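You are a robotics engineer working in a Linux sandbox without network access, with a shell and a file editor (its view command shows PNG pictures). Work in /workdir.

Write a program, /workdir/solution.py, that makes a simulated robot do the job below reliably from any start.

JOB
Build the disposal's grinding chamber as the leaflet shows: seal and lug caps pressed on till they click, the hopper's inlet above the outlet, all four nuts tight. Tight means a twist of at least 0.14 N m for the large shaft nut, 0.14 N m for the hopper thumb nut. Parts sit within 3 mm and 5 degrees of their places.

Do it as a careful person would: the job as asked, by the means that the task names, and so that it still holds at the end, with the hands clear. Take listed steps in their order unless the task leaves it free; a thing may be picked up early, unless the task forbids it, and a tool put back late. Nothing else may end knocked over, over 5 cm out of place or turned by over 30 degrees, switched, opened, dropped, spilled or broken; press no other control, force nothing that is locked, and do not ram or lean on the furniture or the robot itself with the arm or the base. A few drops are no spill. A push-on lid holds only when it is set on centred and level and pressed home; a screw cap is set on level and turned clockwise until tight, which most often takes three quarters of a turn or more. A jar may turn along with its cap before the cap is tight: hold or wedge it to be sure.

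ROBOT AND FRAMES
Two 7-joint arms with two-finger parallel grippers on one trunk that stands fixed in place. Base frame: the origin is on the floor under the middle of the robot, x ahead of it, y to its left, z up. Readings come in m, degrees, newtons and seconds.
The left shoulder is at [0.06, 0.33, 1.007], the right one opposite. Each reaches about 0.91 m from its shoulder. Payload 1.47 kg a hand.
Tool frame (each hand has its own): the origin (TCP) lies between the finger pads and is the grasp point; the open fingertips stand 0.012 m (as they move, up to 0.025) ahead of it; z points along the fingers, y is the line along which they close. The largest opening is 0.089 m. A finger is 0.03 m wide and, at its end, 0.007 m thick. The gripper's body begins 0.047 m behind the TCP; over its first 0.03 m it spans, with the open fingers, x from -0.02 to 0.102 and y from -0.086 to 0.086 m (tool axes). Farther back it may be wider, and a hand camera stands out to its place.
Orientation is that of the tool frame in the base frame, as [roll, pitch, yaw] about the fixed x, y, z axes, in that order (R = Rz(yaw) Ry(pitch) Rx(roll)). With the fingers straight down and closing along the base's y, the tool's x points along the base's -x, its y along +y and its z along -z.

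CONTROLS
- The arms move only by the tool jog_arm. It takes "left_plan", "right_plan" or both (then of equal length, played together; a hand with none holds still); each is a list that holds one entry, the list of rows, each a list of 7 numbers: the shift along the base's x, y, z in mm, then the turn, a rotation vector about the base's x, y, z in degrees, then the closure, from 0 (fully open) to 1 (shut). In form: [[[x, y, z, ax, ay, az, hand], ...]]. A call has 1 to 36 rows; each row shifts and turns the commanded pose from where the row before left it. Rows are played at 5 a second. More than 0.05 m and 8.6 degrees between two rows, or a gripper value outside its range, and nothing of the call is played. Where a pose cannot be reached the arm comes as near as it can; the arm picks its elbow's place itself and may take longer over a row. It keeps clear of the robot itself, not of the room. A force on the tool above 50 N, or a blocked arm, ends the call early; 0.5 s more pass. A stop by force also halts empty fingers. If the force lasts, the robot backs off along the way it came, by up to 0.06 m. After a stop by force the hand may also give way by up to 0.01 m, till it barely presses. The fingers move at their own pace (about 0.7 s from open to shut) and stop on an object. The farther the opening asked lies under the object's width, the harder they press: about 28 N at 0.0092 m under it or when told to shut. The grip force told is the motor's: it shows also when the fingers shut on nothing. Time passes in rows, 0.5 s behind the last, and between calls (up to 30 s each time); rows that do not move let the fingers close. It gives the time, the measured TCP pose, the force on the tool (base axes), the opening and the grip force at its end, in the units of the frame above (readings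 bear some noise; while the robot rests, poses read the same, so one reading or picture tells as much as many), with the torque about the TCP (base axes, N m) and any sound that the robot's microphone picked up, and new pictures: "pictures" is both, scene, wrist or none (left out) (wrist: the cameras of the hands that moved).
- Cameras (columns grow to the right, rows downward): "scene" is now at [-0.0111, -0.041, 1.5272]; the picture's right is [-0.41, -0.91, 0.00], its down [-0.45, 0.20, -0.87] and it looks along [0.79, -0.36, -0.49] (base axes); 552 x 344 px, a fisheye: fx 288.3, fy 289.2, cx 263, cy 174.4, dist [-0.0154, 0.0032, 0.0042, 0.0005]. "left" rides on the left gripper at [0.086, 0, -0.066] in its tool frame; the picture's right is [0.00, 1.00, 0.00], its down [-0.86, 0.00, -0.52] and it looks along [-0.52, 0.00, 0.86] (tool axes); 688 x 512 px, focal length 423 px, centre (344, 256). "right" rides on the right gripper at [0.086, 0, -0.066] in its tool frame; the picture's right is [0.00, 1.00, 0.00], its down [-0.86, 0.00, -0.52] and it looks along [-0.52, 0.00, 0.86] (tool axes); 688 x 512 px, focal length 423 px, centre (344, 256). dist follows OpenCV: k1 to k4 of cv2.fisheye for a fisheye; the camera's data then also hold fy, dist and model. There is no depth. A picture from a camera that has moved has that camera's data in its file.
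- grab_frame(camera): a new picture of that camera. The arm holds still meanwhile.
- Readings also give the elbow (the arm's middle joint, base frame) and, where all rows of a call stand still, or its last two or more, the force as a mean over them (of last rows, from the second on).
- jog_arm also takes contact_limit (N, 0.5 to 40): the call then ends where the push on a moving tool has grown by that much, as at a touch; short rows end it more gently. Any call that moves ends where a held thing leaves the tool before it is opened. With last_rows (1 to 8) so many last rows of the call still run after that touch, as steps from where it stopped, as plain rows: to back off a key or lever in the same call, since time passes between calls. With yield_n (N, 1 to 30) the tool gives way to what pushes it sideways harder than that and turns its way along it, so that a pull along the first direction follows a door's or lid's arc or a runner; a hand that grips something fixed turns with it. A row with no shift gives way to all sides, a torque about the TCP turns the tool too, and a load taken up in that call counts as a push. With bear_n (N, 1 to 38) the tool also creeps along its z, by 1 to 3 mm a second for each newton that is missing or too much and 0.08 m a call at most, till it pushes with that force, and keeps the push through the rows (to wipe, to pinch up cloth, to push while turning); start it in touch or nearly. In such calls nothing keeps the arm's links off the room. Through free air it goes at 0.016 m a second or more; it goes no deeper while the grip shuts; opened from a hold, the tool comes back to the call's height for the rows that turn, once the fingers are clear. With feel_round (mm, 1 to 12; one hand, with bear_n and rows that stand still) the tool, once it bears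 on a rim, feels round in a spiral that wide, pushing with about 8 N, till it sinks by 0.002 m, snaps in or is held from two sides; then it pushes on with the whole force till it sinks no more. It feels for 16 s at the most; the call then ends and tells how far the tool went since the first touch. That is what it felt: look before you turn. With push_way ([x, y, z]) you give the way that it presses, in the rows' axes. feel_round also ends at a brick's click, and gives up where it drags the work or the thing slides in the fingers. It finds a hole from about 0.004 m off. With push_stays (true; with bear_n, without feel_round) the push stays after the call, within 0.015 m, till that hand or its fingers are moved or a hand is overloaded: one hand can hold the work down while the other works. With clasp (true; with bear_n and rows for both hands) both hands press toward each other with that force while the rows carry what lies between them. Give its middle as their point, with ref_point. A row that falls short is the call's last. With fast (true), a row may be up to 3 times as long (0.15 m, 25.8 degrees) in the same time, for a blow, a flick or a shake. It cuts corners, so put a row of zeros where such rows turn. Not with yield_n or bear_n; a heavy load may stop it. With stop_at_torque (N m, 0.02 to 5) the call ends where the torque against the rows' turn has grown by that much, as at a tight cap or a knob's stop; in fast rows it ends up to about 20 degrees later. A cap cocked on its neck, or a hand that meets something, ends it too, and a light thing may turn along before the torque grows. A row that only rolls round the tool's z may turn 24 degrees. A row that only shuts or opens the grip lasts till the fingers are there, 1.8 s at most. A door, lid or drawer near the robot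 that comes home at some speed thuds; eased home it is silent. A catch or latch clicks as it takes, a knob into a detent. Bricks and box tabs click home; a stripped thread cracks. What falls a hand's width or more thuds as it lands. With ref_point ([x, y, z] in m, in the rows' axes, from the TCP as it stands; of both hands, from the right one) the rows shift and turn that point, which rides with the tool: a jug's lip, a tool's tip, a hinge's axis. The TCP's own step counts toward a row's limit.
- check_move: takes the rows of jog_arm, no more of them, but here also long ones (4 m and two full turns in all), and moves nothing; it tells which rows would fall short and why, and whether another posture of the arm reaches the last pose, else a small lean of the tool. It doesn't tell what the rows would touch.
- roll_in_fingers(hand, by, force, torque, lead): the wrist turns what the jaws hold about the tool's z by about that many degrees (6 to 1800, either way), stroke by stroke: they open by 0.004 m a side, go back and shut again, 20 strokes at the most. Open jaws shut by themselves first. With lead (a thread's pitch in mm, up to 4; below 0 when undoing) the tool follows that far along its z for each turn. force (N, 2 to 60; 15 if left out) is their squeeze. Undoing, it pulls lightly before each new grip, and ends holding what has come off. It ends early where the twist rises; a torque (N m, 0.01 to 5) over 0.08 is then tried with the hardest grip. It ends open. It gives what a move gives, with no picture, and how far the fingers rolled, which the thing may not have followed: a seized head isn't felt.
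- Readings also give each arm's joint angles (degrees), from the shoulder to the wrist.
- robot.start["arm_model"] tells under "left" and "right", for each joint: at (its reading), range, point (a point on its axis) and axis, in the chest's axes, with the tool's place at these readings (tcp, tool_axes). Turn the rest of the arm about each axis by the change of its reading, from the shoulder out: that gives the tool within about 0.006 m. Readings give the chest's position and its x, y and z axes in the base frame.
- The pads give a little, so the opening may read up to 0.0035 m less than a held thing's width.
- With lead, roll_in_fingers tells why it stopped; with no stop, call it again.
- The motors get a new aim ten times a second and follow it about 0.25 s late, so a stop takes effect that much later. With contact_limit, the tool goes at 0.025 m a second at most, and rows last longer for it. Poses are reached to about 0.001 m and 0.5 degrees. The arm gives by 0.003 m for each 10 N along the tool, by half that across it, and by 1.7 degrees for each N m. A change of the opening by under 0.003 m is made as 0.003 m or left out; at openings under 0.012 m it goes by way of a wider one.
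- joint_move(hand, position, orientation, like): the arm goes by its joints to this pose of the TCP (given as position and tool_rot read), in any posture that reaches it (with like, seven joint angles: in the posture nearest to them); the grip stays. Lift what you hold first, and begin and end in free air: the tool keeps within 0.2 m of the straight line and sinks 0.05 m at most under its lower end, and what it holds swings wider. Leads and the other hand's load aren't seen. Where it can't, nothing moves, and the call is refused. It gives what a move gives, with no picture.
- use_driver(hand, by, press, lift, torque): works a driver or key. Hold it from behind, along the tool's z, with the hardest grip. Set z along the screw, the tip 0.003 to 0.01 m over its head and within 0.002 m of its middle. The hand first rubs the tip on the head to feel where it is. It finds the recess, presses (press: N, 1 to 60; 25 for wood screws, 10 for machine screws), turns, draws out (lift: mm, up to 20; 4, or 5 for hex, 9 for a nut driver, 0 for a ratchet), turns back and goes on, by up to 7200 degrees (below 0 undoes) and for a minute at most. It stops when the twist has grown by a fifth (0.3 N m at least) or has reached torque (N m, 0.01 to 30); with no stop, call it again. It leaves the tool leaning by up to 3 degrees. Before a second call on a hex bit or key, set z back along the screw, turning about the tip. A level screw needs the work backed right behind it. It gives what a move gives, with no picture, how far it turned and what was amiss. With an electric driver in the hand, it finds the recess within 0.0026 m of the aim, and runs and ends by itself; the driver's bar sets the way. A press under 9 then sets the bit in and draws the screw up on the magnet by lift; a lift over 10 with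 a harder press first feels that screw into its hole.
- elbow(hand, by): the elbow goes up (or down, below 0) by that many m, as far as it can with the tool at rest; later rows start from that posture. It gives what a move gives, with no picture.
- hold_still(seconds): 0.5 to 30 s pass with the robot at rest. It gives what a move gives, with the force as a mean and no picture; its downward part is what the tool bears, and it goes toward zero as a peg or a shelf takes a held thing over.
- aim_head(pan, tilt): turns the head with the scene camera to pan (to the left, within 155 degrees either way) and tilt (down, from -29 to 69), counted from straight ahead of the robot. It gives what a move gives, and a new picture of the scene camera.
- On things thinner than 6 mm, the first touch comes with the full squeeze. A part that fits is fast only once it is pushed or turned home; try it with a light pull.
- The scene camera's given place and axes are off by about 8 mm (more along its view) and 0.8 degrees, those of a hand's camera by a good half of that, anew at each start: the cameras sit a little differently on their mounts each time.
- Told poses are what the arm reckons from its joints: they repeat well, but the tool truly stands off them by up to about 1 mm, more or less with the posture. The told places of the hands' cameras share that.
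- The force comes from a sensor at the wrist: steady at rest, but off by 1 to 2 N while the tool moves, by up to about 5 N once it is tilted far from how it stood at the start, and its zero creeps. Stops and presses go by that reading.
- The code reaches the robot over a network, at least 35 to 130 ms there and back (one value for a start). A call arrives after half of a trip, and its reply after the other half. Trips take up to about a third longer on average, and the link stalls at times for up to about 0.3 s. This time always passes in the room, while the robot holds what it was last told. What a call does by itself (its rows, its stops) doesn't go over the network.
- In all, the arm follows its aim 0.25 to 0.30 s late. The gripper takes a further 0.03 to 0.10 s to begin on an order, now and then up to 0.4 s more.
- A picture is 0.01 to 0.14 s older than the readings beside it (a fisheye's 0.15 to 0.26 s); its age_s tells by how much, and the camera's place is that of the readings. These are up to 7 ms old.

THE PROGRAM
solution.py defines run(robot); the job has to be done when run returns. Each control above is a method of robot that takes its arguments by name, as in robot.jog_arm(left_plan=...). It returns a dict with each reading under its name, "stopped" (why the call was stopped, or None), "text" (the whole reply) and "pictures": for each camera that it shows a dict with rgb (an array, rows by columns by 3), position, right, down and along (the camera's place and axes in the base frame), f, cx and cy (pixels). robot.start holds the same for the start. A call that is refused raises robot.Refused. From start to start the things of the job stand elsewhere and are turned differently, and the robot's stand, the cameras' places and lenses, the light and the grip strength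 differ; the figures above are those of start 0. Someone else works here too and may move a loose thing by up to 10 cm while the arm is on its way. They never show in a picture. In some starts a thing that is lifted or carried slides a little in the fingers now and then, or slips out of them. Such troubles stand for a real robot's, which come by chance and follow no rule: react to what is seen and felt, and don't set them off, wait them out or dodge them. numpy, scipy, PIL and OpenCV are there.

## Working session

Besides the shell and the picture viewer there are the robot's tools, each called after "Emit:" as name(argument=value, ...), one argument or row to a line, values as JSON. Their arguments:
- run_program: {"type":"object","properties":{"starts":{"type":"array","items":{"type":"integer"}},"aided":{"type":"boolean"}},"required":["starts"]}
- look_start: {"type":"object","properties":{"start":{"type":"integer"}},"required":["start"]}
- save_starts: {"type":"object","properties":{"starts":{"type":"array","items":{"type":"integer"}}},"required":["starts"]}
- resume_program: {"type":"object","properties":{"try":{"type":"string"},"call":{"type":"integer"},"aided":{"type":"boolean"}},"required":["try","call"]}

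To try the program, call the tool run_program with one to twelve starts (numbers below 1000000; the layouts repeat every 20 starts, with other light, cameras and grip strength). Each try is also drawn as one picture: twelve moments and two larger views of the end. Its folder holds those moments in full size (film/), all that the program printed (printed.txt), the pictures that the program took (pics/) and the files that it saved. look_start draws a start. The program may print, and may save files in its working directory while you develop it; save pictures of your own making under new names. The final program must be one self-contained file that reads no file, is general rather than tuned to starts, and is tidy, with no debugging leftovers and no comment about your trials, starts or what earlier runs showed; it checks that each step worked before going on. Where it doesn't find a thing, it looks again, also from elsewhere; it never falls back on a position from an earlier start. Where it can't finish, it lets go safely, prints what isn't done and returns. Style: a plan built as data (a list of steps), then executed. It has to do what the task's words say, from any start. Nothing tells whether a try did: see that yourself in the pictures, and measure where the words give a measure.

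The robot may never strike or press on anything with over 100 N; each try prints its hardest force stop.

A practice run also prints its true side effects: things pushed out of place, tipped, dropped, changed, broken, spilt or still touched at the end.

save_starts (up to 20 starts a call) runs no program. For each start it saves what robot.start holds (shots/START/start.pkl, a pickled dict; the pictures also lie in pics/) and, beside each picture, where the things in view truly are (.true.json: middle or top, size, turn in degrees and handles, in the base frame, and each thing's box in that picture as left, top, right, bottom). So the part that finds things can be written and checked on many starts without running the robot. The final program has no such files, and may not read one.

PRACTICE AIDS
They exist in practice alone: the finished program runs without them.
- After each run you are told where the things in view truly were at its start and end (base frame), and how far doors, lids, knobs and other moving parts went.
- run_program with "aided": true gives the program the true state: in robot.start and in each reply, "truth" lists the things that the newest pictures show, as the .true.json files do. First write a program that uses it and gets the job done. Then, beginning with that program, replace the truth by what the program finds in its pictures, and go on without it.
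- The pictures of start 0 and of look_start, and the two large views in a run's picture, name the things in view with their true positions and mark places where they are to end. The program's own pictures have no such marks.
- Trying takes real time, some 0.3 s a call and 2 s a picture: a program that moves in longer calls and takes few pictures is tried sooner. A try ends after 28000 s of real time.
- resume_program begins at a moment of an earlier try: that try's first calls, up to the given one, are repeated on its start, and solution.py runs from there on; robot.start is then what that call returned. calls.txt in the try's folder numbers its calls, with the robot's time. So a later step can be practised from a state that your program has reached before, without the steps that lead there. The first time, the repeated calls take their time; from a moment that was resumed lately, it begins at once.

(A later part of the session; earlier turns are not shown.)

```bash
cd /workdir; cat src/c_vision.py src/d_arm.py
```

```text
# ---------------------------------------------------------------- vision

class View:
    """A picture, with the camera's pose corrected by the error of its mount."""

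    def __init__(self, picture, mount=np.eye(4), hand=None):
        axes = Rotation.from_matrix(np.array([picture[name] for name in ("right", "down", "along")]).T).as_matrix()
        self.told, self.mount, self.hand = frame(1000 * np.array(picture["position"]), axes), mount, hand
        self.focal = np.array([picture["f"], picture.get("fy", picture["f"])])
        self.centre = np.array([picture["cx"], picture["cy"]]) - 0.5
        self.fisheye = picture.get("dist")
        self.rgb = np.asarray(picture["rgb"], np.float32)
        self.image = cv2.GaussianBlur(np.log(self.rgb + 25), (0, 0), 0.7)

    @property
    def pose(self):
        return self.told @ self.mount

    @property
    def eye(self):
        return self.pose[:3, 3]

    def project(self, points):
        seen = apply(inv(self.pose), points)
        flat = seen[..., :2] / np.maximum(seen[..., 2:], 1.0)
        if self.fisheye is not None:
            off = norm(flat, axis=-1, keepdims=True) + 1e-9
            angle = np.arctan(off)
            flat = flat / off * angle * np.polyval([*self.fisheye[::-1], 1], angle ** 2)
        return flat * self.focal + self.centre

    def within(self, pixels, border=4):
        return ((pixels > border) & (pixels < np.array(self.rgb.shape[1::-1]) - 1 - border)).all(-1)

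    def shows(self, points, others):
        """Which of the points lie in the picture and behind nothing."""
        shown = self.within(self.project(points))
        for thing in [*others, *([self.hand] if self.hand else [])]:
            back = inv(thing.pose)
            if shown.any():
                shown[shown] = ~thing.shape.hides(apply(back, points[shown]), apply(back, self.eye))
        return shown

    def sample(self, image, pixels, how=cv2.INTER_LINEAR):
        return cv2.remap(image, pixels.astype(np.float32), None, how, borderMode=cv2.BORDER_REPLICATE)

    def colours(self, grid):
        """Hue, saturation and brightness at a grid of points."""
        return cv2.split(cv2.cvtColor(self.sample(self.rgb, self.project(grid)) / 255, cv2.COLOR_RGB2HSV))

    def nearest_edges(self, points, ways, width):
        """For each point of an edge: the edge's normal in the picture, the pixel where it shows, and how clearly."""
        pixels = self.project(points)
        along = self.project(points + 0.1 * ways) - pixels
        along /= norm(along, axis=1)[:, None] + 1e-12
        normals = along[:, ::-1] * [-1, 1]
        steps = np.arange(-np.ceil(2.5 * width) - 1.5, np.ceil(2.5 * width) + 1.6, 0.5)
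        lines = pixels[:, None] + normals[:, None] * steps[:, None]
        profile = sum(self.sample(self.image, lines + side * along[:, None], cv2.INTER_CUBIC) for side in (-1, 0, 1)) / 3
        slope = norm(profile[:, 2:] - profile[:, :-2], axis=2) / np.sqrt(3)
        before, here, after, steps = slope[:, :-2], slope[:, 1:-1], slope[:, 2:], steps[2:-2]
        clear = ((here >= before) & (here > after)) * here ** 2 / (here ** 2 + 0.02 ** 2)
        best = np.arange(len(points)), (clear * here ** 0.3 * np.exp(-0.5 * (steps / (1.3 * width)) ** 2)).argmax(1)
        fine = 0.25 * (before[best] - after[best]) / (before[best] - 2 * here[best] + after[best] - 1e-9)
        return normals, pixels + normals * (steps[best[1]] + fine.clip(-0.5, 0.5))[:, None], clear[best]

    def edge_map(self, grid):
        """Edges on a level grid of points, as vectors of twice their direction, at most 1 long."""
        pixels = self.project(grid)
        spacing = norm(pixels[len(grid) // 2, len(grid) // 2] - pixels[len(grid) // 2, len(grid) // 2 - 1])
        image = self.sample(cv2.GaussianBlur(self.image, (0, 0), 0.3 + 0.35 * spacing), pixels)
        dx, dy = (cv2.Sobel(image, -1, *order, scale=1 / 8) for order in ((0, 1), (1, 0)))
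        doubled = np.stack([(dy * dy - dx * dx).mean(2), -2 * (dx * dy).mean(2)], -1)
        doubled *= (self.within(pixels) / (norm(doubled, axis=2) + 0.025 ** 2))[..., None].astype(np.float32)
        return doubled


def fit(kind, pose, views, slack, others=(), widths=(3, 2, 1.5, 1, 1), axes=np.eye(3), mount_slack=0.0, rough=False):
    """Moves a shape until its edges lie on those of the pictures, and tells how well they do.

    `slack` is the expected error of the pose along and about the given axes; `mount_slack` is that of
    the camera's mount, which is corrected in the views.
    """
    spread = np.r_[slack, np.zeros(6) + mount_slack] + 1e-4
    total, score = np.zeros(12), 0.0
    for width in widths:
        slopes, misses, weights, count = [], [], [], 0
        for view in views:
            points, ways = kind.shape.edges(apply(inv(pose), view.eye), rough)
            points, ways = apply(pose, points), ways @ pose[:3, :3].T
            shown = view.shows(points, others)
            count += len(points)
            if shown.any():
                points, camera = points[shown], view.pose[:3, :3]
                normals, found, clear = view.nearest_edges(points, ways[shown], width)
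                pixels = view.project(points)
                push = np.stack([((view.project(points + 0.01 * e) - pixels) * normals).sum(1) * 100 for e in np.eye(3)], 1)
                slopes.append(np.c_[push @ axes, np.radians(np.cross(points - pose[:3, 3], push) @ axes),
                                    -push @ camera, -np.radians(np.cross(points - view.eye, push) @ camera)])
                misses.append(((pixels - found) * normals).sum(1))
                weights.append(clear)
        if not slopes:
            return Thing(kind, pose)
        slopes, misses, weights = np.concatenate(slopes), np.concatenate(misses), np.concatenate(weights)
        step = np.zeros(12)
        for _ in range(5):
            trust = slopes.T * weights / (1 + ((misses + slopes @ step) / (0.6 * width)) ** 2) / max(1, width) ** 2
            step = -np.linalg.solve(trust @ slopes + np.diag(spread ** -2), trust @ misses + total * spread ** -2)
        total += step
        pose = frame(pose[:3, 3] + axes @ step[:3], spin(axes @ step[3:6]) @ pose[:3, :3])
        for view in views:
            view.mount = view.mount @ frame(step[6:9], spin(step[9:]))
        score = (weights * (abs(misses + slopes @ step) < 1)).sum() / max(len(misses), 0.2 * count)
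    return Thing(kind, pose, float(score))


def search(kind, view, centre, reach, yaws=None, count=1):
    """The likeliest poses of an upright thing within `reach` of a point, at that point's height."""
    shape = kind.shape
    cell = float(np.clip(norm(view.eye - centre) / view.focal[0] * (1 + shape.radius / 100), 0.7, 4))
    if yaws is None:
        yaws = np.arange(0, kind.period, np.degrees(2 * cell / shape.radius)) if kind.period else [0.0]
    half, pad = int(reach / cell) + 1, int(shape.radius / cell) + 2
    line = np.arange(-half - pad, half + pad + 1) * cell
    grid = np.stack(np.meshgrid(line, line, [0.0], indexing="ij"), -1)[:, :, 0] + centre
    edges_at = lru_cache(None)(lambda height: np.moveaxis(view.edge_map(grid + height * UP), 2, 0).copy())
    size = 2 * half + 1
    best, best_yaw = np.full((size, size), -1, np.float32), np.zeros((size, size))
    for yaw in yaws:
        pose = level(centre, yaw)
        points, ways = shape.edges(apply(inv(pose), view.eye), True)
        chosen = np.flatnonzero(abs(ways[:, 2]) < 0.01)
        chosen = chosen[np.linspace(0, len(chosen) - 1, min(len(chosen), 160)).astype(int)]
        total = np.zeros((size, size), np.float32)
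        for point, way in zip(points[chosen] @ pose[:3, :3].T, ways[chosen] @ pose[:3, :3].T):
            i, j = np.round(point[:2] / cell).astype(int) + pad
            window = edges_at(round(point[2]))[:, i:i + size, j:j + size]
            total += window[0] * np.float32(way[0] ** 2 - way[1] ** 2) + window[1] * np.float32(2 * way[0] * way[1])
        better = total / len(chosen) > best
        best[better], best_yaw[better] = total[better] / len(chosen), yaw
    poses, room = [], int(min(shape.radius, 12) / cell)
    for _ in range(count):
        i, j = np.unravel_index(best.argmax(), best.shape)
        if best[i, j] > 0.05:
            poses.append(level(grid[i + pad, j + pad], best_yaw[i, j]))
        best[max(0, i - room):i + room + 1, max(0, j - room):j + room + 1] = -1
    return poses


# ---------------------------------------------------------------- an arm

FULL_OPENING = 89.0
CAMERA = np.array([86.0, 0.0, -66.0])           # in the tool frame
SIGHT = np.array([-0.43, 0.0, 0.903])           # the line of sight that passes just over the fingers
WRIST = np.array([0.0, 0.0, -265.0])
ROLL_LIMIT = 168.0
ROWS = 36


def viewpoint(target, azimuth, lean, distance):
    axes = attitude(azimuth, lean)
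    return frame(target - axes @ (CAMERA + distance * SIGHT), axes)


class Arm:
    def __init__(self, robot, side):
        self.robot, self.side, self.readings = robot, side, robot.start
        model = robot.start["arm_model"][side]
        chest = frame(1000 * np.array(robot.start["chest position"]), np.array(robot.start["chest axes"]).T)
        self.zero, self.limits = np.array(model["at"]), np.array(model["range"])
        self.axes = np.array(model["axis"]) @ chest[:3, :3].T
        self.axes /= norm(self.axes, axis=1)[:, None]
        self.pivots = apply(chest, 1000 * np.array(model["point"]))
        self.tool = chest @ frame(1000 * np.array(model["tcp"]), spin(unspin(np.array(model["tool_axes"]).T)))
        self.shoulder = self.pivots[1]
        self.outward = np.sign(self.shoulder[1])
        self.swivel = 20.0 if side == "right" else 0.0      # keeps the right elbow off the wall cabinet
        self.asked, self.clicked = self.opening, False
        self.mount, self.calibrated = np.eye(4), False
        self.load, self.hold = None, np.eye(4)              # the part in the fingers and its pose in the tool frame

    # readings

    def reading(self, name):
        return np.array(self.readings[f"{self.side}_{name}"], float)

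    @property
    def pose(self):
        return frame(1000 * self.reading("position"), Rotation.from_euler("xyz", self.reading("tool_rot"), degrees=True).as_matrix())

    @property
    def opening(self):
        return 1000 * float(self.reading("opening"))

    # kinematics

    def forward(self, joints):
        turned, moved = np.tile(np.eye(3), (len(joints), 1, 1)), np.zeros((len(joints), 3))
        axes, pivots = [], []
        for axis, pivot, angles in zip(self.axes, self.pivots, (joints - self.zero).T):
            axes.append(turned @ axis)
            pivots.append(turned @ pivot + moved)
            turned = turned @ spin(angles[:, None] * axis)
            moved = pivots[-1] - turned @ pivot
        return turned @ self.tool[:3, :3], turned @ self.tool[:3, 3] + moved, np.stack(axes, 1), np.stack(pivots, 1)

    def solve(self, poses):
        """Joint angles for the tool poses, and whether each is reached."""
        poses = np.reshape(poses, (-1, 4, 4))
        way = poses[:, :3, 3] - self.shoulder
        joints = np.tile([0, 10, self.swivel, 100, 0, 70, 0.0], (len(poses), 1))
        joints[:, 0] = np.sign(self.axes[0, 2]) * np.degrees(np.arctan2(way[:, 1], way[:, 0])) - self.swivel
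        turned, _, axes, _ = self.forward(joints)
        camera = np.einsum("nji,nj->ni", turned, poses[:, :3, 0])
        joints[:, 6] = np.degrees(np.arctan2(camera[:, 1], camera[:, 0])) * np.sign((axes[:, 6] * turned[:, :, 2]).sum(1))
        free, lever = [0, 1, 3, 4, 5, 6], 250.0
        for _ in range(25):
            turned, place, axes, pivots = self.forward(joints)
            error = np.c_[poses[:, :3, 3] - place, lever * np.radians(unspin(poses[:, :3, :3] @ turned.transpose(0, 2, 1)))]
            slopes = np.concatenate([np.cross(axes, place[:, None] - pivots), lever * axes], 2)[:, free]
            step = np.linalg.solve(slopes @ slopes.transpose(0, 2, 1) + 100 * np.eye(6), slopes @ error[..., None])[..., 0]
            joints[:, free] += np.degrees(step * np.minimum(1, 0.4 / (abs(step).max(1, keepdims=True) + 1e-9)))
            joints[:, 6] = wrap(joints[:, 6])
            joints[:, :6] = joints[:, :6].clip(self.limits[:6, 0] + 3, self.limits[:6, 1] - 3)
            joints[:, 3] = joints[:, 3].clip(30)
        return joints, (norm(error, axis=1) < 0.5) & (abs(joints[:, 6]) < ROLL_LIMIT)

    def reaches(self, poses):
        return self.solve(poses)[1]

    def radial(self, point):
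        return bearing(point - self.shoulder)

    def easiest(self, poses):
        """The first of the poses that can be reached without folding the arm up, if there is one."""
        joints, reached = self.solve(poses)
        return next((pose for pose, fine in zip(poses, reached & (joints[:, 3] < 168)) if fine), None)

    def drawn_in(self, pose):
        """The pose, or the nearest one toward or away from the shoulder that can be reached."""
        outward = heading(self.radial(pose[:3, 3]))
        if (found := self.easiest([shifted(pose, by * outward) for by in sorted(range(-300, 200, 10), key=abs)])) is None:
            raise Trouble(f"the {self.side} arm can't get there")
        return found

    def vantage(self, point, turn, lean, distance):
        """A pose from which the camera sees the point, turned so far from the arm's line and leaning about that much."""
        azimuth = self.radial(point) + turn
        pose = self.easiest([viewpoint(point, azimuth, a, distance) for a in sorted(range(0, 56, 5), key=lambda a: abs(a - lean))])
        return self.drawn_in(viewpoint(point, azimuth, 55 if abs(turn) < 55 else lean, distance)) if pose is None else pose

    # motion

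    def call(self, control, **arguments):
        try:
            self.readings = getattr(self.robot, control)(**arguments)
        except self.robot.Refused as refusal:
            raise Trouble(f"{control} was refused: {refusal}") from None
        self.clicked |= bool(re.search(r"heard.*(snap|click)", self.readings["text"]))
        if self.load:
            self.load.pose = self.pose @ self.hold
        return self.readings["stopped"]

    def row(self, shift=(0, 0, 0), turn=(0, 0, 0), opening=None):
        opening = self.asked if opening is None else opening
        return [float(value) for value in (*shift, *turn, np.clip(1 - opening / FULL_OPENING, 0, 1))]

    def play(self, rows, **options):
        """Plays the rows, and tells why they were stopped, if they were."""
        for first in range(0, len(rows), ROWS):
            if stopped := self.call("jog_arm", **{f"{self.side}_plan": [rows[first:first + ROWS]]}, **options):
                return stopped
        return None

    def rows_to(self, goal, step):
        shift, turn = goal[:3, 3] - self.pose[:3, 3], unspin(goal[:3, :3] @ self.pose[:3, :3].T)
        count = int(max(norm(shift) / step, norm(turn) / 8)) + 1
        return [self.row(shift / count, turn / count)] * count

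    def glide(self, goal, step=22.0):
        """Goes straight to the pose through free air."""
        if stopped := self.play(self.rows_to(goal, step)):
            raise Trouble(stopped)

    def rise(self, height, step=12.0):
        self.glide(shifted(self.pose, height * UP), step)

    def feel(self, goal, step=2.0, limit=4.0):
        """Goes straight toward the pose, and tells whether it touched something."""
        return bool(self.play(self.rows_to(goal, step), contact_limit=limit))

    def swing(self, goal):
        joints = self.solve(goal)[0][0]
        angles = Rotation.from_matrix(goal[:3, :3]).as_euler("xyz", degrees=True)
        if stopped := self.call("joint_move", hand=self.side, position=(goal[:3, 3] / 1000).tolist(),
                                orientation=angles.tolist(), like=joints.tolist()):
            raise Trouble(stopped)

    def open_to(self, opening):
        self.asked = float(np.clip(opening, 0, FULL_OPENING))
        self.play([self.row()])

    def look(self):
        self.call("hold_still", seconds=0.5)
        picture = self.robot.grab_frame(camera=self.side)["pictures"][self.side]
        return View(picture, self.mount, Thing(hand_kind(round(self.opening)), self.pose))
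```

```bash
cd /workdir; cat src/e_bench.py src/f_work.py
```

```text
# ---------------------------------------------------------------- the bench: what is where

USUAL_TABLE = 740.0             # where the search begins; the motor's fit then gives the height
TRAY_DISTANCE = 290.0           # about how far to the sides of the motor the search for the trays begins
HEADROOM = 45.0
FOUND = 0.45                    # share of a shape's edges that must show in a picture
FLAT = np.array([3.0, 3.0, 0, 0, 0, 4.0])
MOUNT_SLACK = np.array([5, 5, 5, 0.6, 0.6, 0.6])
CALIBRATION_VIEWS = [(0, 25, 330), (-60, 15, 240), (-120, 0, 220), (0, 0, 220), (0, 35, 230), (60, 15, 300), (120, 0, 220)]


def has_colour(thing, view):
    inner, outer, height = thing.kind.face
    face = np.linspace(inner, outer, 6)[:, None, None] * heading(np.arange(0, 360, 15.0)) + height * UP
    hue, saturation, _ = view.colours(apply(thing.pose, face))
    if thing.kind.hue is None:
        return np.mean(saturation > 0.33) < 0.3
    return np.mean((saturation > (0.4 if thing.kind.hue < 60 else 0.25)) & (abs(wrap(hue - thing.kind.hue)) < 30)) > 0.3


class Bench:
    def __init__(self, robot):
        self.robot = robot
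        self.arms = [Arm(robot, side) for side in ("left", "right")]
        self.motor, self.trays, self.loose, self.fitted = None, [], [], []
        self.active = None

    @property
    def table(self):
        return self.motor.place[2] - FLANGE if self.motor else USUAL_TABLE

    def things(self, *but):
        return [t for t in (self.motor, *self.trays, *self.loose, *self.fitted) if t and t not in but]

    def nearest_arm(self, point):
        return min(self.arms, key=lambda arm: norm(arm.shoulder[:2] - point[:2]))

    def move_motor(self, pose):
        change = pose @ inv(self.motor.pose)
        for thing in (self.motor, *self.fitted):
            thing.pose = change @ thing.pose

    def clearance(self, shape, poses, things, most=10.0):
        """For each pose, the least gap between the shape and the things or the table."""
        poses = np.reshape(poses, (-1, 4, 4))
        points = shape.skin @ poses[:, :3, :3].transpose(0, 2, 1) + poses[:, None, :3, 3]
        gaps = np.minimum(points[..., 2] - self.table, most)
        for thing in things:
            near = points[..., 2] < thing.place[2] + thing.shape.high + most
            near[near] = norm(points[near][:, :2] - thing.place[:2], axis=1) < thing.shape.radius + most
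            if near.any():
                gaps[near] = np.minimum(gaps[near], thing.gap(points[near]))
        return gaps.min(1)

    def settled(self, kind, pose):
        """The pose at the height at which the thing rests there: on the table, a tray or the tray's sticks."""
        if not kind.grip:
            return pose
        height = 0.0
        for tray in self.trays:
            local = apply(inv(tray.pose), pose[:3, 3])
            if (abs(local[:2]) < (125, 165)).all():
                racked = tray.kind is HOPPER_TRAY and kind.shape.radius > 40 and norm(local[:2] - RACK[:2]) < 30
                height = STICKS if racked else TRAY_FLOOR
        return shifted(pose, (self.table + height - pose[2, 3]) * UP)

    # getting about

    def rest(self, arm):
        self.travel(arm, frame((300, arm.outward * 340 + 70 * (arm.side == "left"), self.table + 330), attitude(0)), alone=False)

    def aloft(self, arm, pose):
        """A pose over this one in which the hand and its load are above everything."""
        points = apply(pose, hand_kind(round(arm.opening), True).shape.skin)
        if arm.load:
            points = np.r_[points, apply(pose @ arm.hold, arm.load.shape.skin)]
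        top = max([t.place[2] + t.shape.high for t in self.things(arm.load)], default=USUAL_TABLE + 200)
        lacking = top + HEADROOM - points[:, 2].min()
        return arm.drawn_in(shifted(pose, lacking * UP)) if lacking > 5 else pose

    def travel(self, arm, goal, alone=True):
        """Brings the tool to a pose by way of the free air above the bench, with the other arm out of its way."""
        if alone and self.active is not arm:
            self.rest(next(other for other in self.arms if other is not arm))
            self.active = arm
        here = arm.pose
        if (start := self.aloft(arm, here)) is not here:
            arm.glide(start)
        arm.swing(end := self.aloft(arm, goal))
        if end is not goal:
            arm.glide(goal)

    def overlook(self, point, arm=None, distance=410.0, turn=0.0):
        arm = arm or self.nearest_arm(point)
        self.travel(arm, arm.vantage(point, turn, 25, distance))
        return arm, arm.look()

    # finding things

    def detect(self, kind, view, centre, reach, count=1, but=(), yaws=None):
        """Up to `count` things of a kind near a point that are not yet known, the clearest first."""
        others, found = self.things(*but), []
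        for pose in search(kind, view, centre, reach, yaws, count + (8 if kind.shape.radius < 20 else 2)):
            slack = [3, 3, 0.3 if kind.grip else 4, 0, 0, 4 * bool(kind.period)]
            thing = max((fit(kind, self.settled(kind, pose @ level(yaw=turn)), [view], slack, others, rough=True)
                         for turn in kind.likes), key=lambda t: t.score)
            if thing.score > FOUND and (not kind.grip or has_colour(thing, view)):
                found.append(thing)
        chosen = []
        for thing in sorted(found, key=lambda t: -t.score):
            if all(apart(thing.pose, other.pose) > 12 for other in (*chosen, *others) if other.kind.grip or other.kind is kind):
                chosen.append(thing)
        return chosen[:count]

    def glimpse_motor(self):
        """Where the head camera sees the motor's wooden board."""
        grid = np.stack(np.meshgrid(np.arange(150, 1100, 5.0), np.arange(-900, 900, 5.0), [self.table], indexing="ij"), -1)[:, :, 0]
        for pan in (None, 0, -40, 40):
            if pan is not None:
                for arm in self.arms:
                    self.rest(arm)
                self.active = None
            reply = self.robot.start if pan is None else self.robot.aim_head(pan=pan, tilt=50)
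            view = View(reply["pictures"]["scene"])
            hue, saturation, value = view.colours(grid)
            wood = (abs(hue - 30) < 14) & (saturation > 0.38) & (value > 0.15)
            wood &= view.within(view.project(grid)) & (norm(grid[..., :2], axis=2) < 1050)
            wood = cv2.morphologyEx(wood.astype(np.float32), cv2.MORPH_OPEN, np.ones((3, 3)))
            share = cv2.GaussianBlur(cv2.blur(wood, (41, 41), borderType=cv2.BORDER_CONSTANT), (0, 0), 3)
            if share.max() > 0.15:
                yield grid.reshape(-1, 3)[share.argmax()]

    def calibrate(self, arm, thing):
        """Finds the error of the camera's mount from views all round a thing, and the thing's pose with it."""
        for _ in range(3):
            views = []
            for turn, lean, distance in CALIBRATION_VIEWS:
                self.travel(arm, arm.vantage(thing.place, turn, lean, distance))
                views.append(arm.look())
            result = calibrated(thing, views, self.things(thing))
            if result.score > 0.55:
                thing.pose, arm.mount, arm.calibrated = result.pose, views[0].mount, True
                print("CAL", arm.side, arm.mount[:3, 3].round(2), unspin(arm.mount[:3, :3]).round(2), result.place.round(2), round(yaw_of(result.pose), 2), round(result.score, 2))
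                return
            self.relocate(thing, arm)
        raise Trouble(f"the {arm.side} camera could not be calibrated")

    def find_motor(self):
        for point in self.glimpse_motor():
            for turn in (0, -50):
                arm, view = self.overlook(point + FLANGE * UP, self.arms[1], 330, turn)
                if found := self.detect(MOTOR, view, point + FLANGE * UP, 130):
                    self.motor = found[0]
                    return self.calibrate(arm, self.motor)
        raise Trouble("the motor was not found")

    def survey(self, side, tray_kind, parts):
        """Finds a tray beside the motor and the parts that belong on it."""
        guess = self.motor.place - FLANGE * UP + TRAY_DISTANCE * heading(bearing(self.motor.place) + side)
        for offset in ((0, 0, 0), (120, 0, 0), (-120, 0, 0)):
            arm, view = self.overlook(guess + offset)
            if found := self.detect(tray_kind, view, guess + offset, 130):
                break
        else:
            raise Trouble(f"the {tray_kind.name} was not found")
        self.trays.append(tray := found[0])
        if apart(tray.pose, frame(guess + offset)) > 40:
            arm, view = self.overlook(tray.place)
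        for kind, count in parts:
            self.loose += self.detect(kind, view, tray.place + TRAY_FLOOR * UP, 170, count)
            if not arm.calibrated and self.loose[-1].kind is kind:
                self.calibrate(arm, self.loose[-1])
                view.mount = arm.mount
        tray.pose = fit(tray_kind, level((*tray.place[:2], self.table), yaw_of(tray.pose)), [view], FLAT, self.things(tray), (6, 4, 3, 2)).pose

    def assembly(self):
        """The motor with all that is fitted to it, as one kind of thing."""
        solids = [solid for thing in (self.motor, *self.fitted) for solid in thing.shape.placed(inv(self.motor.pose) @ thing.pose)]
        return Kind(MOTOR.name, Shape(*solids), period=360, likes=MOTOR.likes)

    def relocate(self, thing, arm=None):
        """Finds a thing anew, first where it was and then farther off."""
        moving = (self.motor, *self.fitted) if thing is self.motor else (thing,)
        kind = self.assembly() if thing is self.motor else thing.kind
        for turn, offset in ((0, (0, 0, 0)), (50, (0, 0, 0)), (0, (-120, 150, 0)), (0, (-120, -150, 0)), (0, (120, 0, 0))):
            centre = thing.place + offset
            view = self.overlook(centre, arm, 330 if thing is self.motor else 410, turn)[1]
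            if found := self.detect(kind, view, centre, 150, but=moving):
                if thing is self.motor:
                    return self.move_motor(found[0].pose)
                thing.pose = found[0].pose
                return None
        raise Trouble(f"the {thing.kind.name} was not found")


def calibrated(thing, views, others):
    """Fits one pose of the thing and one error of the camera's mount to all the views."""
    kind, yaw = thing.kind, yaw_of(thing.pose)
    places = np.array([(search(kind, view, thing.place, 25, [yaw]) or [thing.pose])[0][:3, 3] for view in views])
    slopes, misses = [], []
    for view, place in zip(views, places):
        across = np.eye(3) - np.outer(place - view.eye, place - view.eye) / norm(place - view.eye) ** 2
        slopes.append(across @ np.c_[np.eye(3)[:, :2], -view.pose[:3, :3]])
        misses.append(across @ (place - thing.place))
    step = np.linalg.lstsq(np.r_[np.concatenate(slopes), 0.1 * np.eye(5)], np.r_[np.concatenate(misses), np.zeros(5)], rcond=None)[0]
    for view in views:
        view.mount = view.mount @ frame(step[2:])
    slack = np.array([5, 5, 0.7 if kind.grip else 10, 0, 0, 2 * bool(kind.period)])
    return fit(kind, shifted(thing.pose, [*step[:2], 0]), views, slack, others, (4, 4, 3, 3, 2, 2, 1.5, 1, 1), mount_slack=MOUNT_SLACK)


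# ---------------------------------------------------------------- moving parts about

REACH_MARGIN = 8.0
HOVER = 8.0
AZIMUTHS = np.arange(0, 360, 15.0)


def grasp(grip, azimuth, lean, side=0):
    """The pose of the tool on a part, in the part's frame."""
    axes, lean = attitude(azimuth, lean), np.radians(lean)
    end = side * grip.offset * axes[:, 1] + (grip.tips + FINGER * np.sin(lean)) * UP + 4 * np.tan(lean) * heading(azimuth)
    return frame(end - fingertips(grip.width) * axes[:, 2], axes)


@dataclass
class Route:
    """How to take a part to a pose: the tool's pose on the part, in the part's frame, when it takes it and when it lets go."""
    cost: float
    arm: Arm = None
    take: np.ndarray = None
    give: np.ndarray = None


class Mover(Bench):
    def strain(self, arm, tools, opening, lift, obstacles):
        """How awkward each pose of the tool is; infinite where it can't be reached or the hand has no room."""
        tools = np.array(tools)
        joints, fine = arm.solve(tools)
        fine &= arm.reaches([shifted(t, lift * UP + REACH_MARGIN * heading(arm.radial(t[:3, 3]))) for t in tools])
        costs = np.full(len(tools), np.inf)
        if fine.any():
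            tools, roll = tools[fine], abs(joints[fine, 6])
            gaps = self.clearance(hand_kind(round(opening), True).shape, [shifted(t, 2.5 * UP) for t in tools], obstacles, 4.0)
            aside = arm.outward * (tools[:, :3, :3] @ WRIST) @ heading(arm.radial(tools[0, :3, 3]) + 90)
            costs[fine] = np.where(gaps > 1.5, 3 * (4 - gaps), np.inf) + 0.02 * roll + 0.1 * (roll - 120).clip(0) + 0.1 * aside.clip(0)
        return costs

    def route(self, part, goal, lift, most_lean, facing=None, start=None):
        """The easiest way to take a part to the goal pose. `facing` names the arms that may, and their azimuths there."""
        grip, start = part.kind.grip, part.pose if start is None else start
        starts = np.arange(0, 360, grip.step)
        others, opening, best = self.things(part), min(grip.width + grip.slack, FULL_OPENING), Route(np.inf)
        for arm in facing or self.arms:
            if max(norm(pose[:2, 3] - arm.shoulder[:2]) for pose in (start, goal)) > 880:
                continue
            ends = np.array([facing[arm] - yaw_of(goal)]) if facing else starts
            misfit = np.where(abs(wrap(starts[:, None] - ends, part.kind.period)) > 1, np.inf, 0) if part.kind.period else 0
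            for lean in np.arange(0, most_lean + 1, 5):
                base = lean + 40 * (not arm.calibrated) + 20 * (arm is not self.nearest_arm(start[:3, 3]))
                for side in ((-1, 1) if grip.offset else (0,)) if base < best.cost else ():
                    takes, gives = ([grasp(grip, a, lean, side) for a in angles] for angles in (starts, ends))
                    taking = self.strain(arm, start @ takes, opening, 40, [*others, Thing(part.kind, start)])
                    if np.isfinite(taking).any():
                        costs = base + misfit + taking[:, None] + self.strain(arm, goal @ gives, opening - 2, lift, others)
                        i, j = np.unravel_index(costs.argmin(), costs.shape)
                        if costs[i, j] < best.cost:
                            best = Route(costs[i, j], arm, takes[i], gives[j])
        return best

    def free_spots(self, part):
        """Places on the trays where a part can be set down, the easiest to reach first."""
        spots = [apply(tray.pose, np.array([x, y, TRAY_FLOOR])) for tray in self.trays
                 for x in range(-90, 91, 30) for y in range(-120, 121, 30)]
        if part.shape.radius > 55:
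            spots += [apply(tray.pose, RACK) for tray in self.trays if tray.kind is HOPPER_TRAY]
        room = Shape(Round(min(part.shape.radius, 70) + 2, 2, 30), Round(min(part.shape.radius + 25, 70), 9, 30))
        spots = [spot for spot in spots if self.clearance(room, level(spot), self.things(part))[0] > 0
                 and all(norm(spot[:2] - other.place[:2]) > part.shape.radius + 15 for other in self.loose if other is not part)]
        return sorted(spots, key=lambda spot: norm(spot - self.nearest_arm(spot).shoulder) + 0.3 * norm(spot - part.place))

    def bring(self, part, goal, lift, facing=None):
        """Takes up a part so that it can be put at the goal; if one grasp won't do, it is first set down nearer."""
        for _ in range(3):
            route = self.route(part, goal, lift, part.kind.grip.lean, facing)
            if route.arm:
                if self.pick(part, route):
                    return route.arm
                continue
            stage, route = self.staging(part, goal, lift, facing)
            if self.pick(part, route):
                self.set_down(route.arm, stage)
        raise Trouble(f"the {part.kind.name} could not be taken up")

    def staging(self, part, goal, lift, facing):
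        spots = self.free_spots(part)
        for spot in spots[:3] + spots[3::6]:
            options = []
            for yaw in np.arange(0, part.kind.period or 1, 30):
                stage = level(spot, yaw_of(goal) + yaw)
                if self.clearance(part.shape, shifted(stage, 2 * UP), self.things(part))[0] > 1:
                    onward = self.route(part, goal, lift, part.kind.grip.lean, facing, stage)
                    if onward.arm and (first := self.route(part, stage, 40, 25)).arm:
                        options.append((first.cost + onward.cost, stage, first))
            if options:
                return min(options, key=lambda option: option[0])[1:]
        raise Trouble(f"the {part.kind.name} is out of reach")

    def spot(self, part, view, reach):
        """Updates the pose of a loose part from a picture, and tells whether it is still about where it was."""
        yaw = yaw_of(part.pose)
        found = self.detect(part.kind, view, part.place, reach, but=(part,), yaws=yaw + np.arange(-6, 7, 3) * bool(part.kind.period))
        if found and abs(wrap(yaw_of(found[0].pose) - yaw)) < 15:
            print("  spot", (found[0].place - part.place).round(2), round(wrap(yaw_of(found[0].pose) - yaw), 1), round(found[0].score, 2))
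            part.pose = found[0].pose
            return True
        return False

    def pick(self, part, route):
        """Takes a part up, unless it is no longer where it was."""
        arm, grip = route.arm, part.kind.grip
        print("PICK", part.kind.name, arm.side, "cost", round(route.cost, 1), "lean", round(180 - tilt_of(route.take)), "az",
              round(yaw_of(part.pose @ route.take)), float(arm.readings["clock"]))
        if not arm.calibrated:
            self.calibrate(arm, part if part.shape.radius > 40 else self.motor)
        height = part.shape.high - grip.tips + 14
        self.travel(arm, self.aloft(arm, part.pose @ route.take))
        arm.open_to(grip.width + grip.slack)
        if self.spot(part, arm.look(), 12):
            arm.glide(shifted(part.pose @ route.take, max(height, 40) * UP))
            if not arm.feel(shifted(part.pose @ route.take, height * UP), 4) and self.spot(part, arm.look(), 8):
                goal = part.pose @ route.take
                arm.glide(shifted(goal, (height - 10) * UP), 5)
                if arm.feel(goal):
                    print("  touched", (arm.pose[:3, 3] - goal[:3, 3]).round(1))
                    arm.rise(1.0)
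                if arm.pose[2, 3] < goal[2, 3] + 4:
                    arm.open_to(grip.width - grip.squeeze)
                    print("  grip", round(arm.opening, 1), arm.reading("finger_force"), arm.reading("force"), (arm.pose[:3, 3] - goal[:3, 3]).round(1))
                    if abs(arm.opening - grip.width) < 2.8:
                        arm.load, arm.hold = part, inv(shifted(goal, (arm.pose[2, 3] - goal[2, 3]) * UP)) @ goal @ inv(route.give)
                        self.gauge(arm, arm.look())
                        arm.rise(40)
                        self.gauge(arm, arm.look())
                        return True
                    arm.open_to(grip.width + grip.slack)
                arm.rise(height)
        self.relocate(part)
        return False

    def gauge(self, arm, view):
        """Measures how the part sits in the fingers."""
        part = arm.load
        axes, turns = spin(yaw_of(arm.pose) * UP), bool(part.kind.period)
        firm = fit(part.kind, part.pose, [view], [2, 0.5, 0, 0.3, 0.3, 2 * turns], self.things(part), (5, 4, 3, 2, 1.5, 1, 1), axes)
        slid = fit(part.kind, part.pose, [view], [3, 1, 4, 3, 8, 3 * turns], self.things(part), (8, 6, 4, 3, 2, 1.5, 1, 1), axes)
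        for name, t in (("firm", firm), ("slid", slid)):
            print("  " + name, ((t.place - part.place) @ axes).round(2), (unspin(t.pose[:3, :3] @ part.pose[:3, :3].T) @ axes).round(1), round(t.score, 2), end="")
        print()
        best = slid if slid.score > firm.score + 0.1 and part.shape.radius > 40 else firm
        if best.score < 0.3:
            raise Trouble(f"the {part.kind.name} does not show in the fingers")
        part.pose, arm.hold = best.pose, inv(arm.pose) @ best.pose

    def let_go(self, arm, height=30.0):
        grip = arm.load.kind.grip
        arm.load = None
        arm.open_to(grip.width + grip.slack - 2)
        arm.rise(height, 6)

    def set_down(self, arm, pose):
        goal = pose @ inv(arm.hold)
        self.travel(arm, shifted(goal, 40 * UP))
        arm.glide(shifted(goal, 15 * UP), 6)
        arm.feel(shifted(goal, -3 * UP))
        self.let_go(arm)
```

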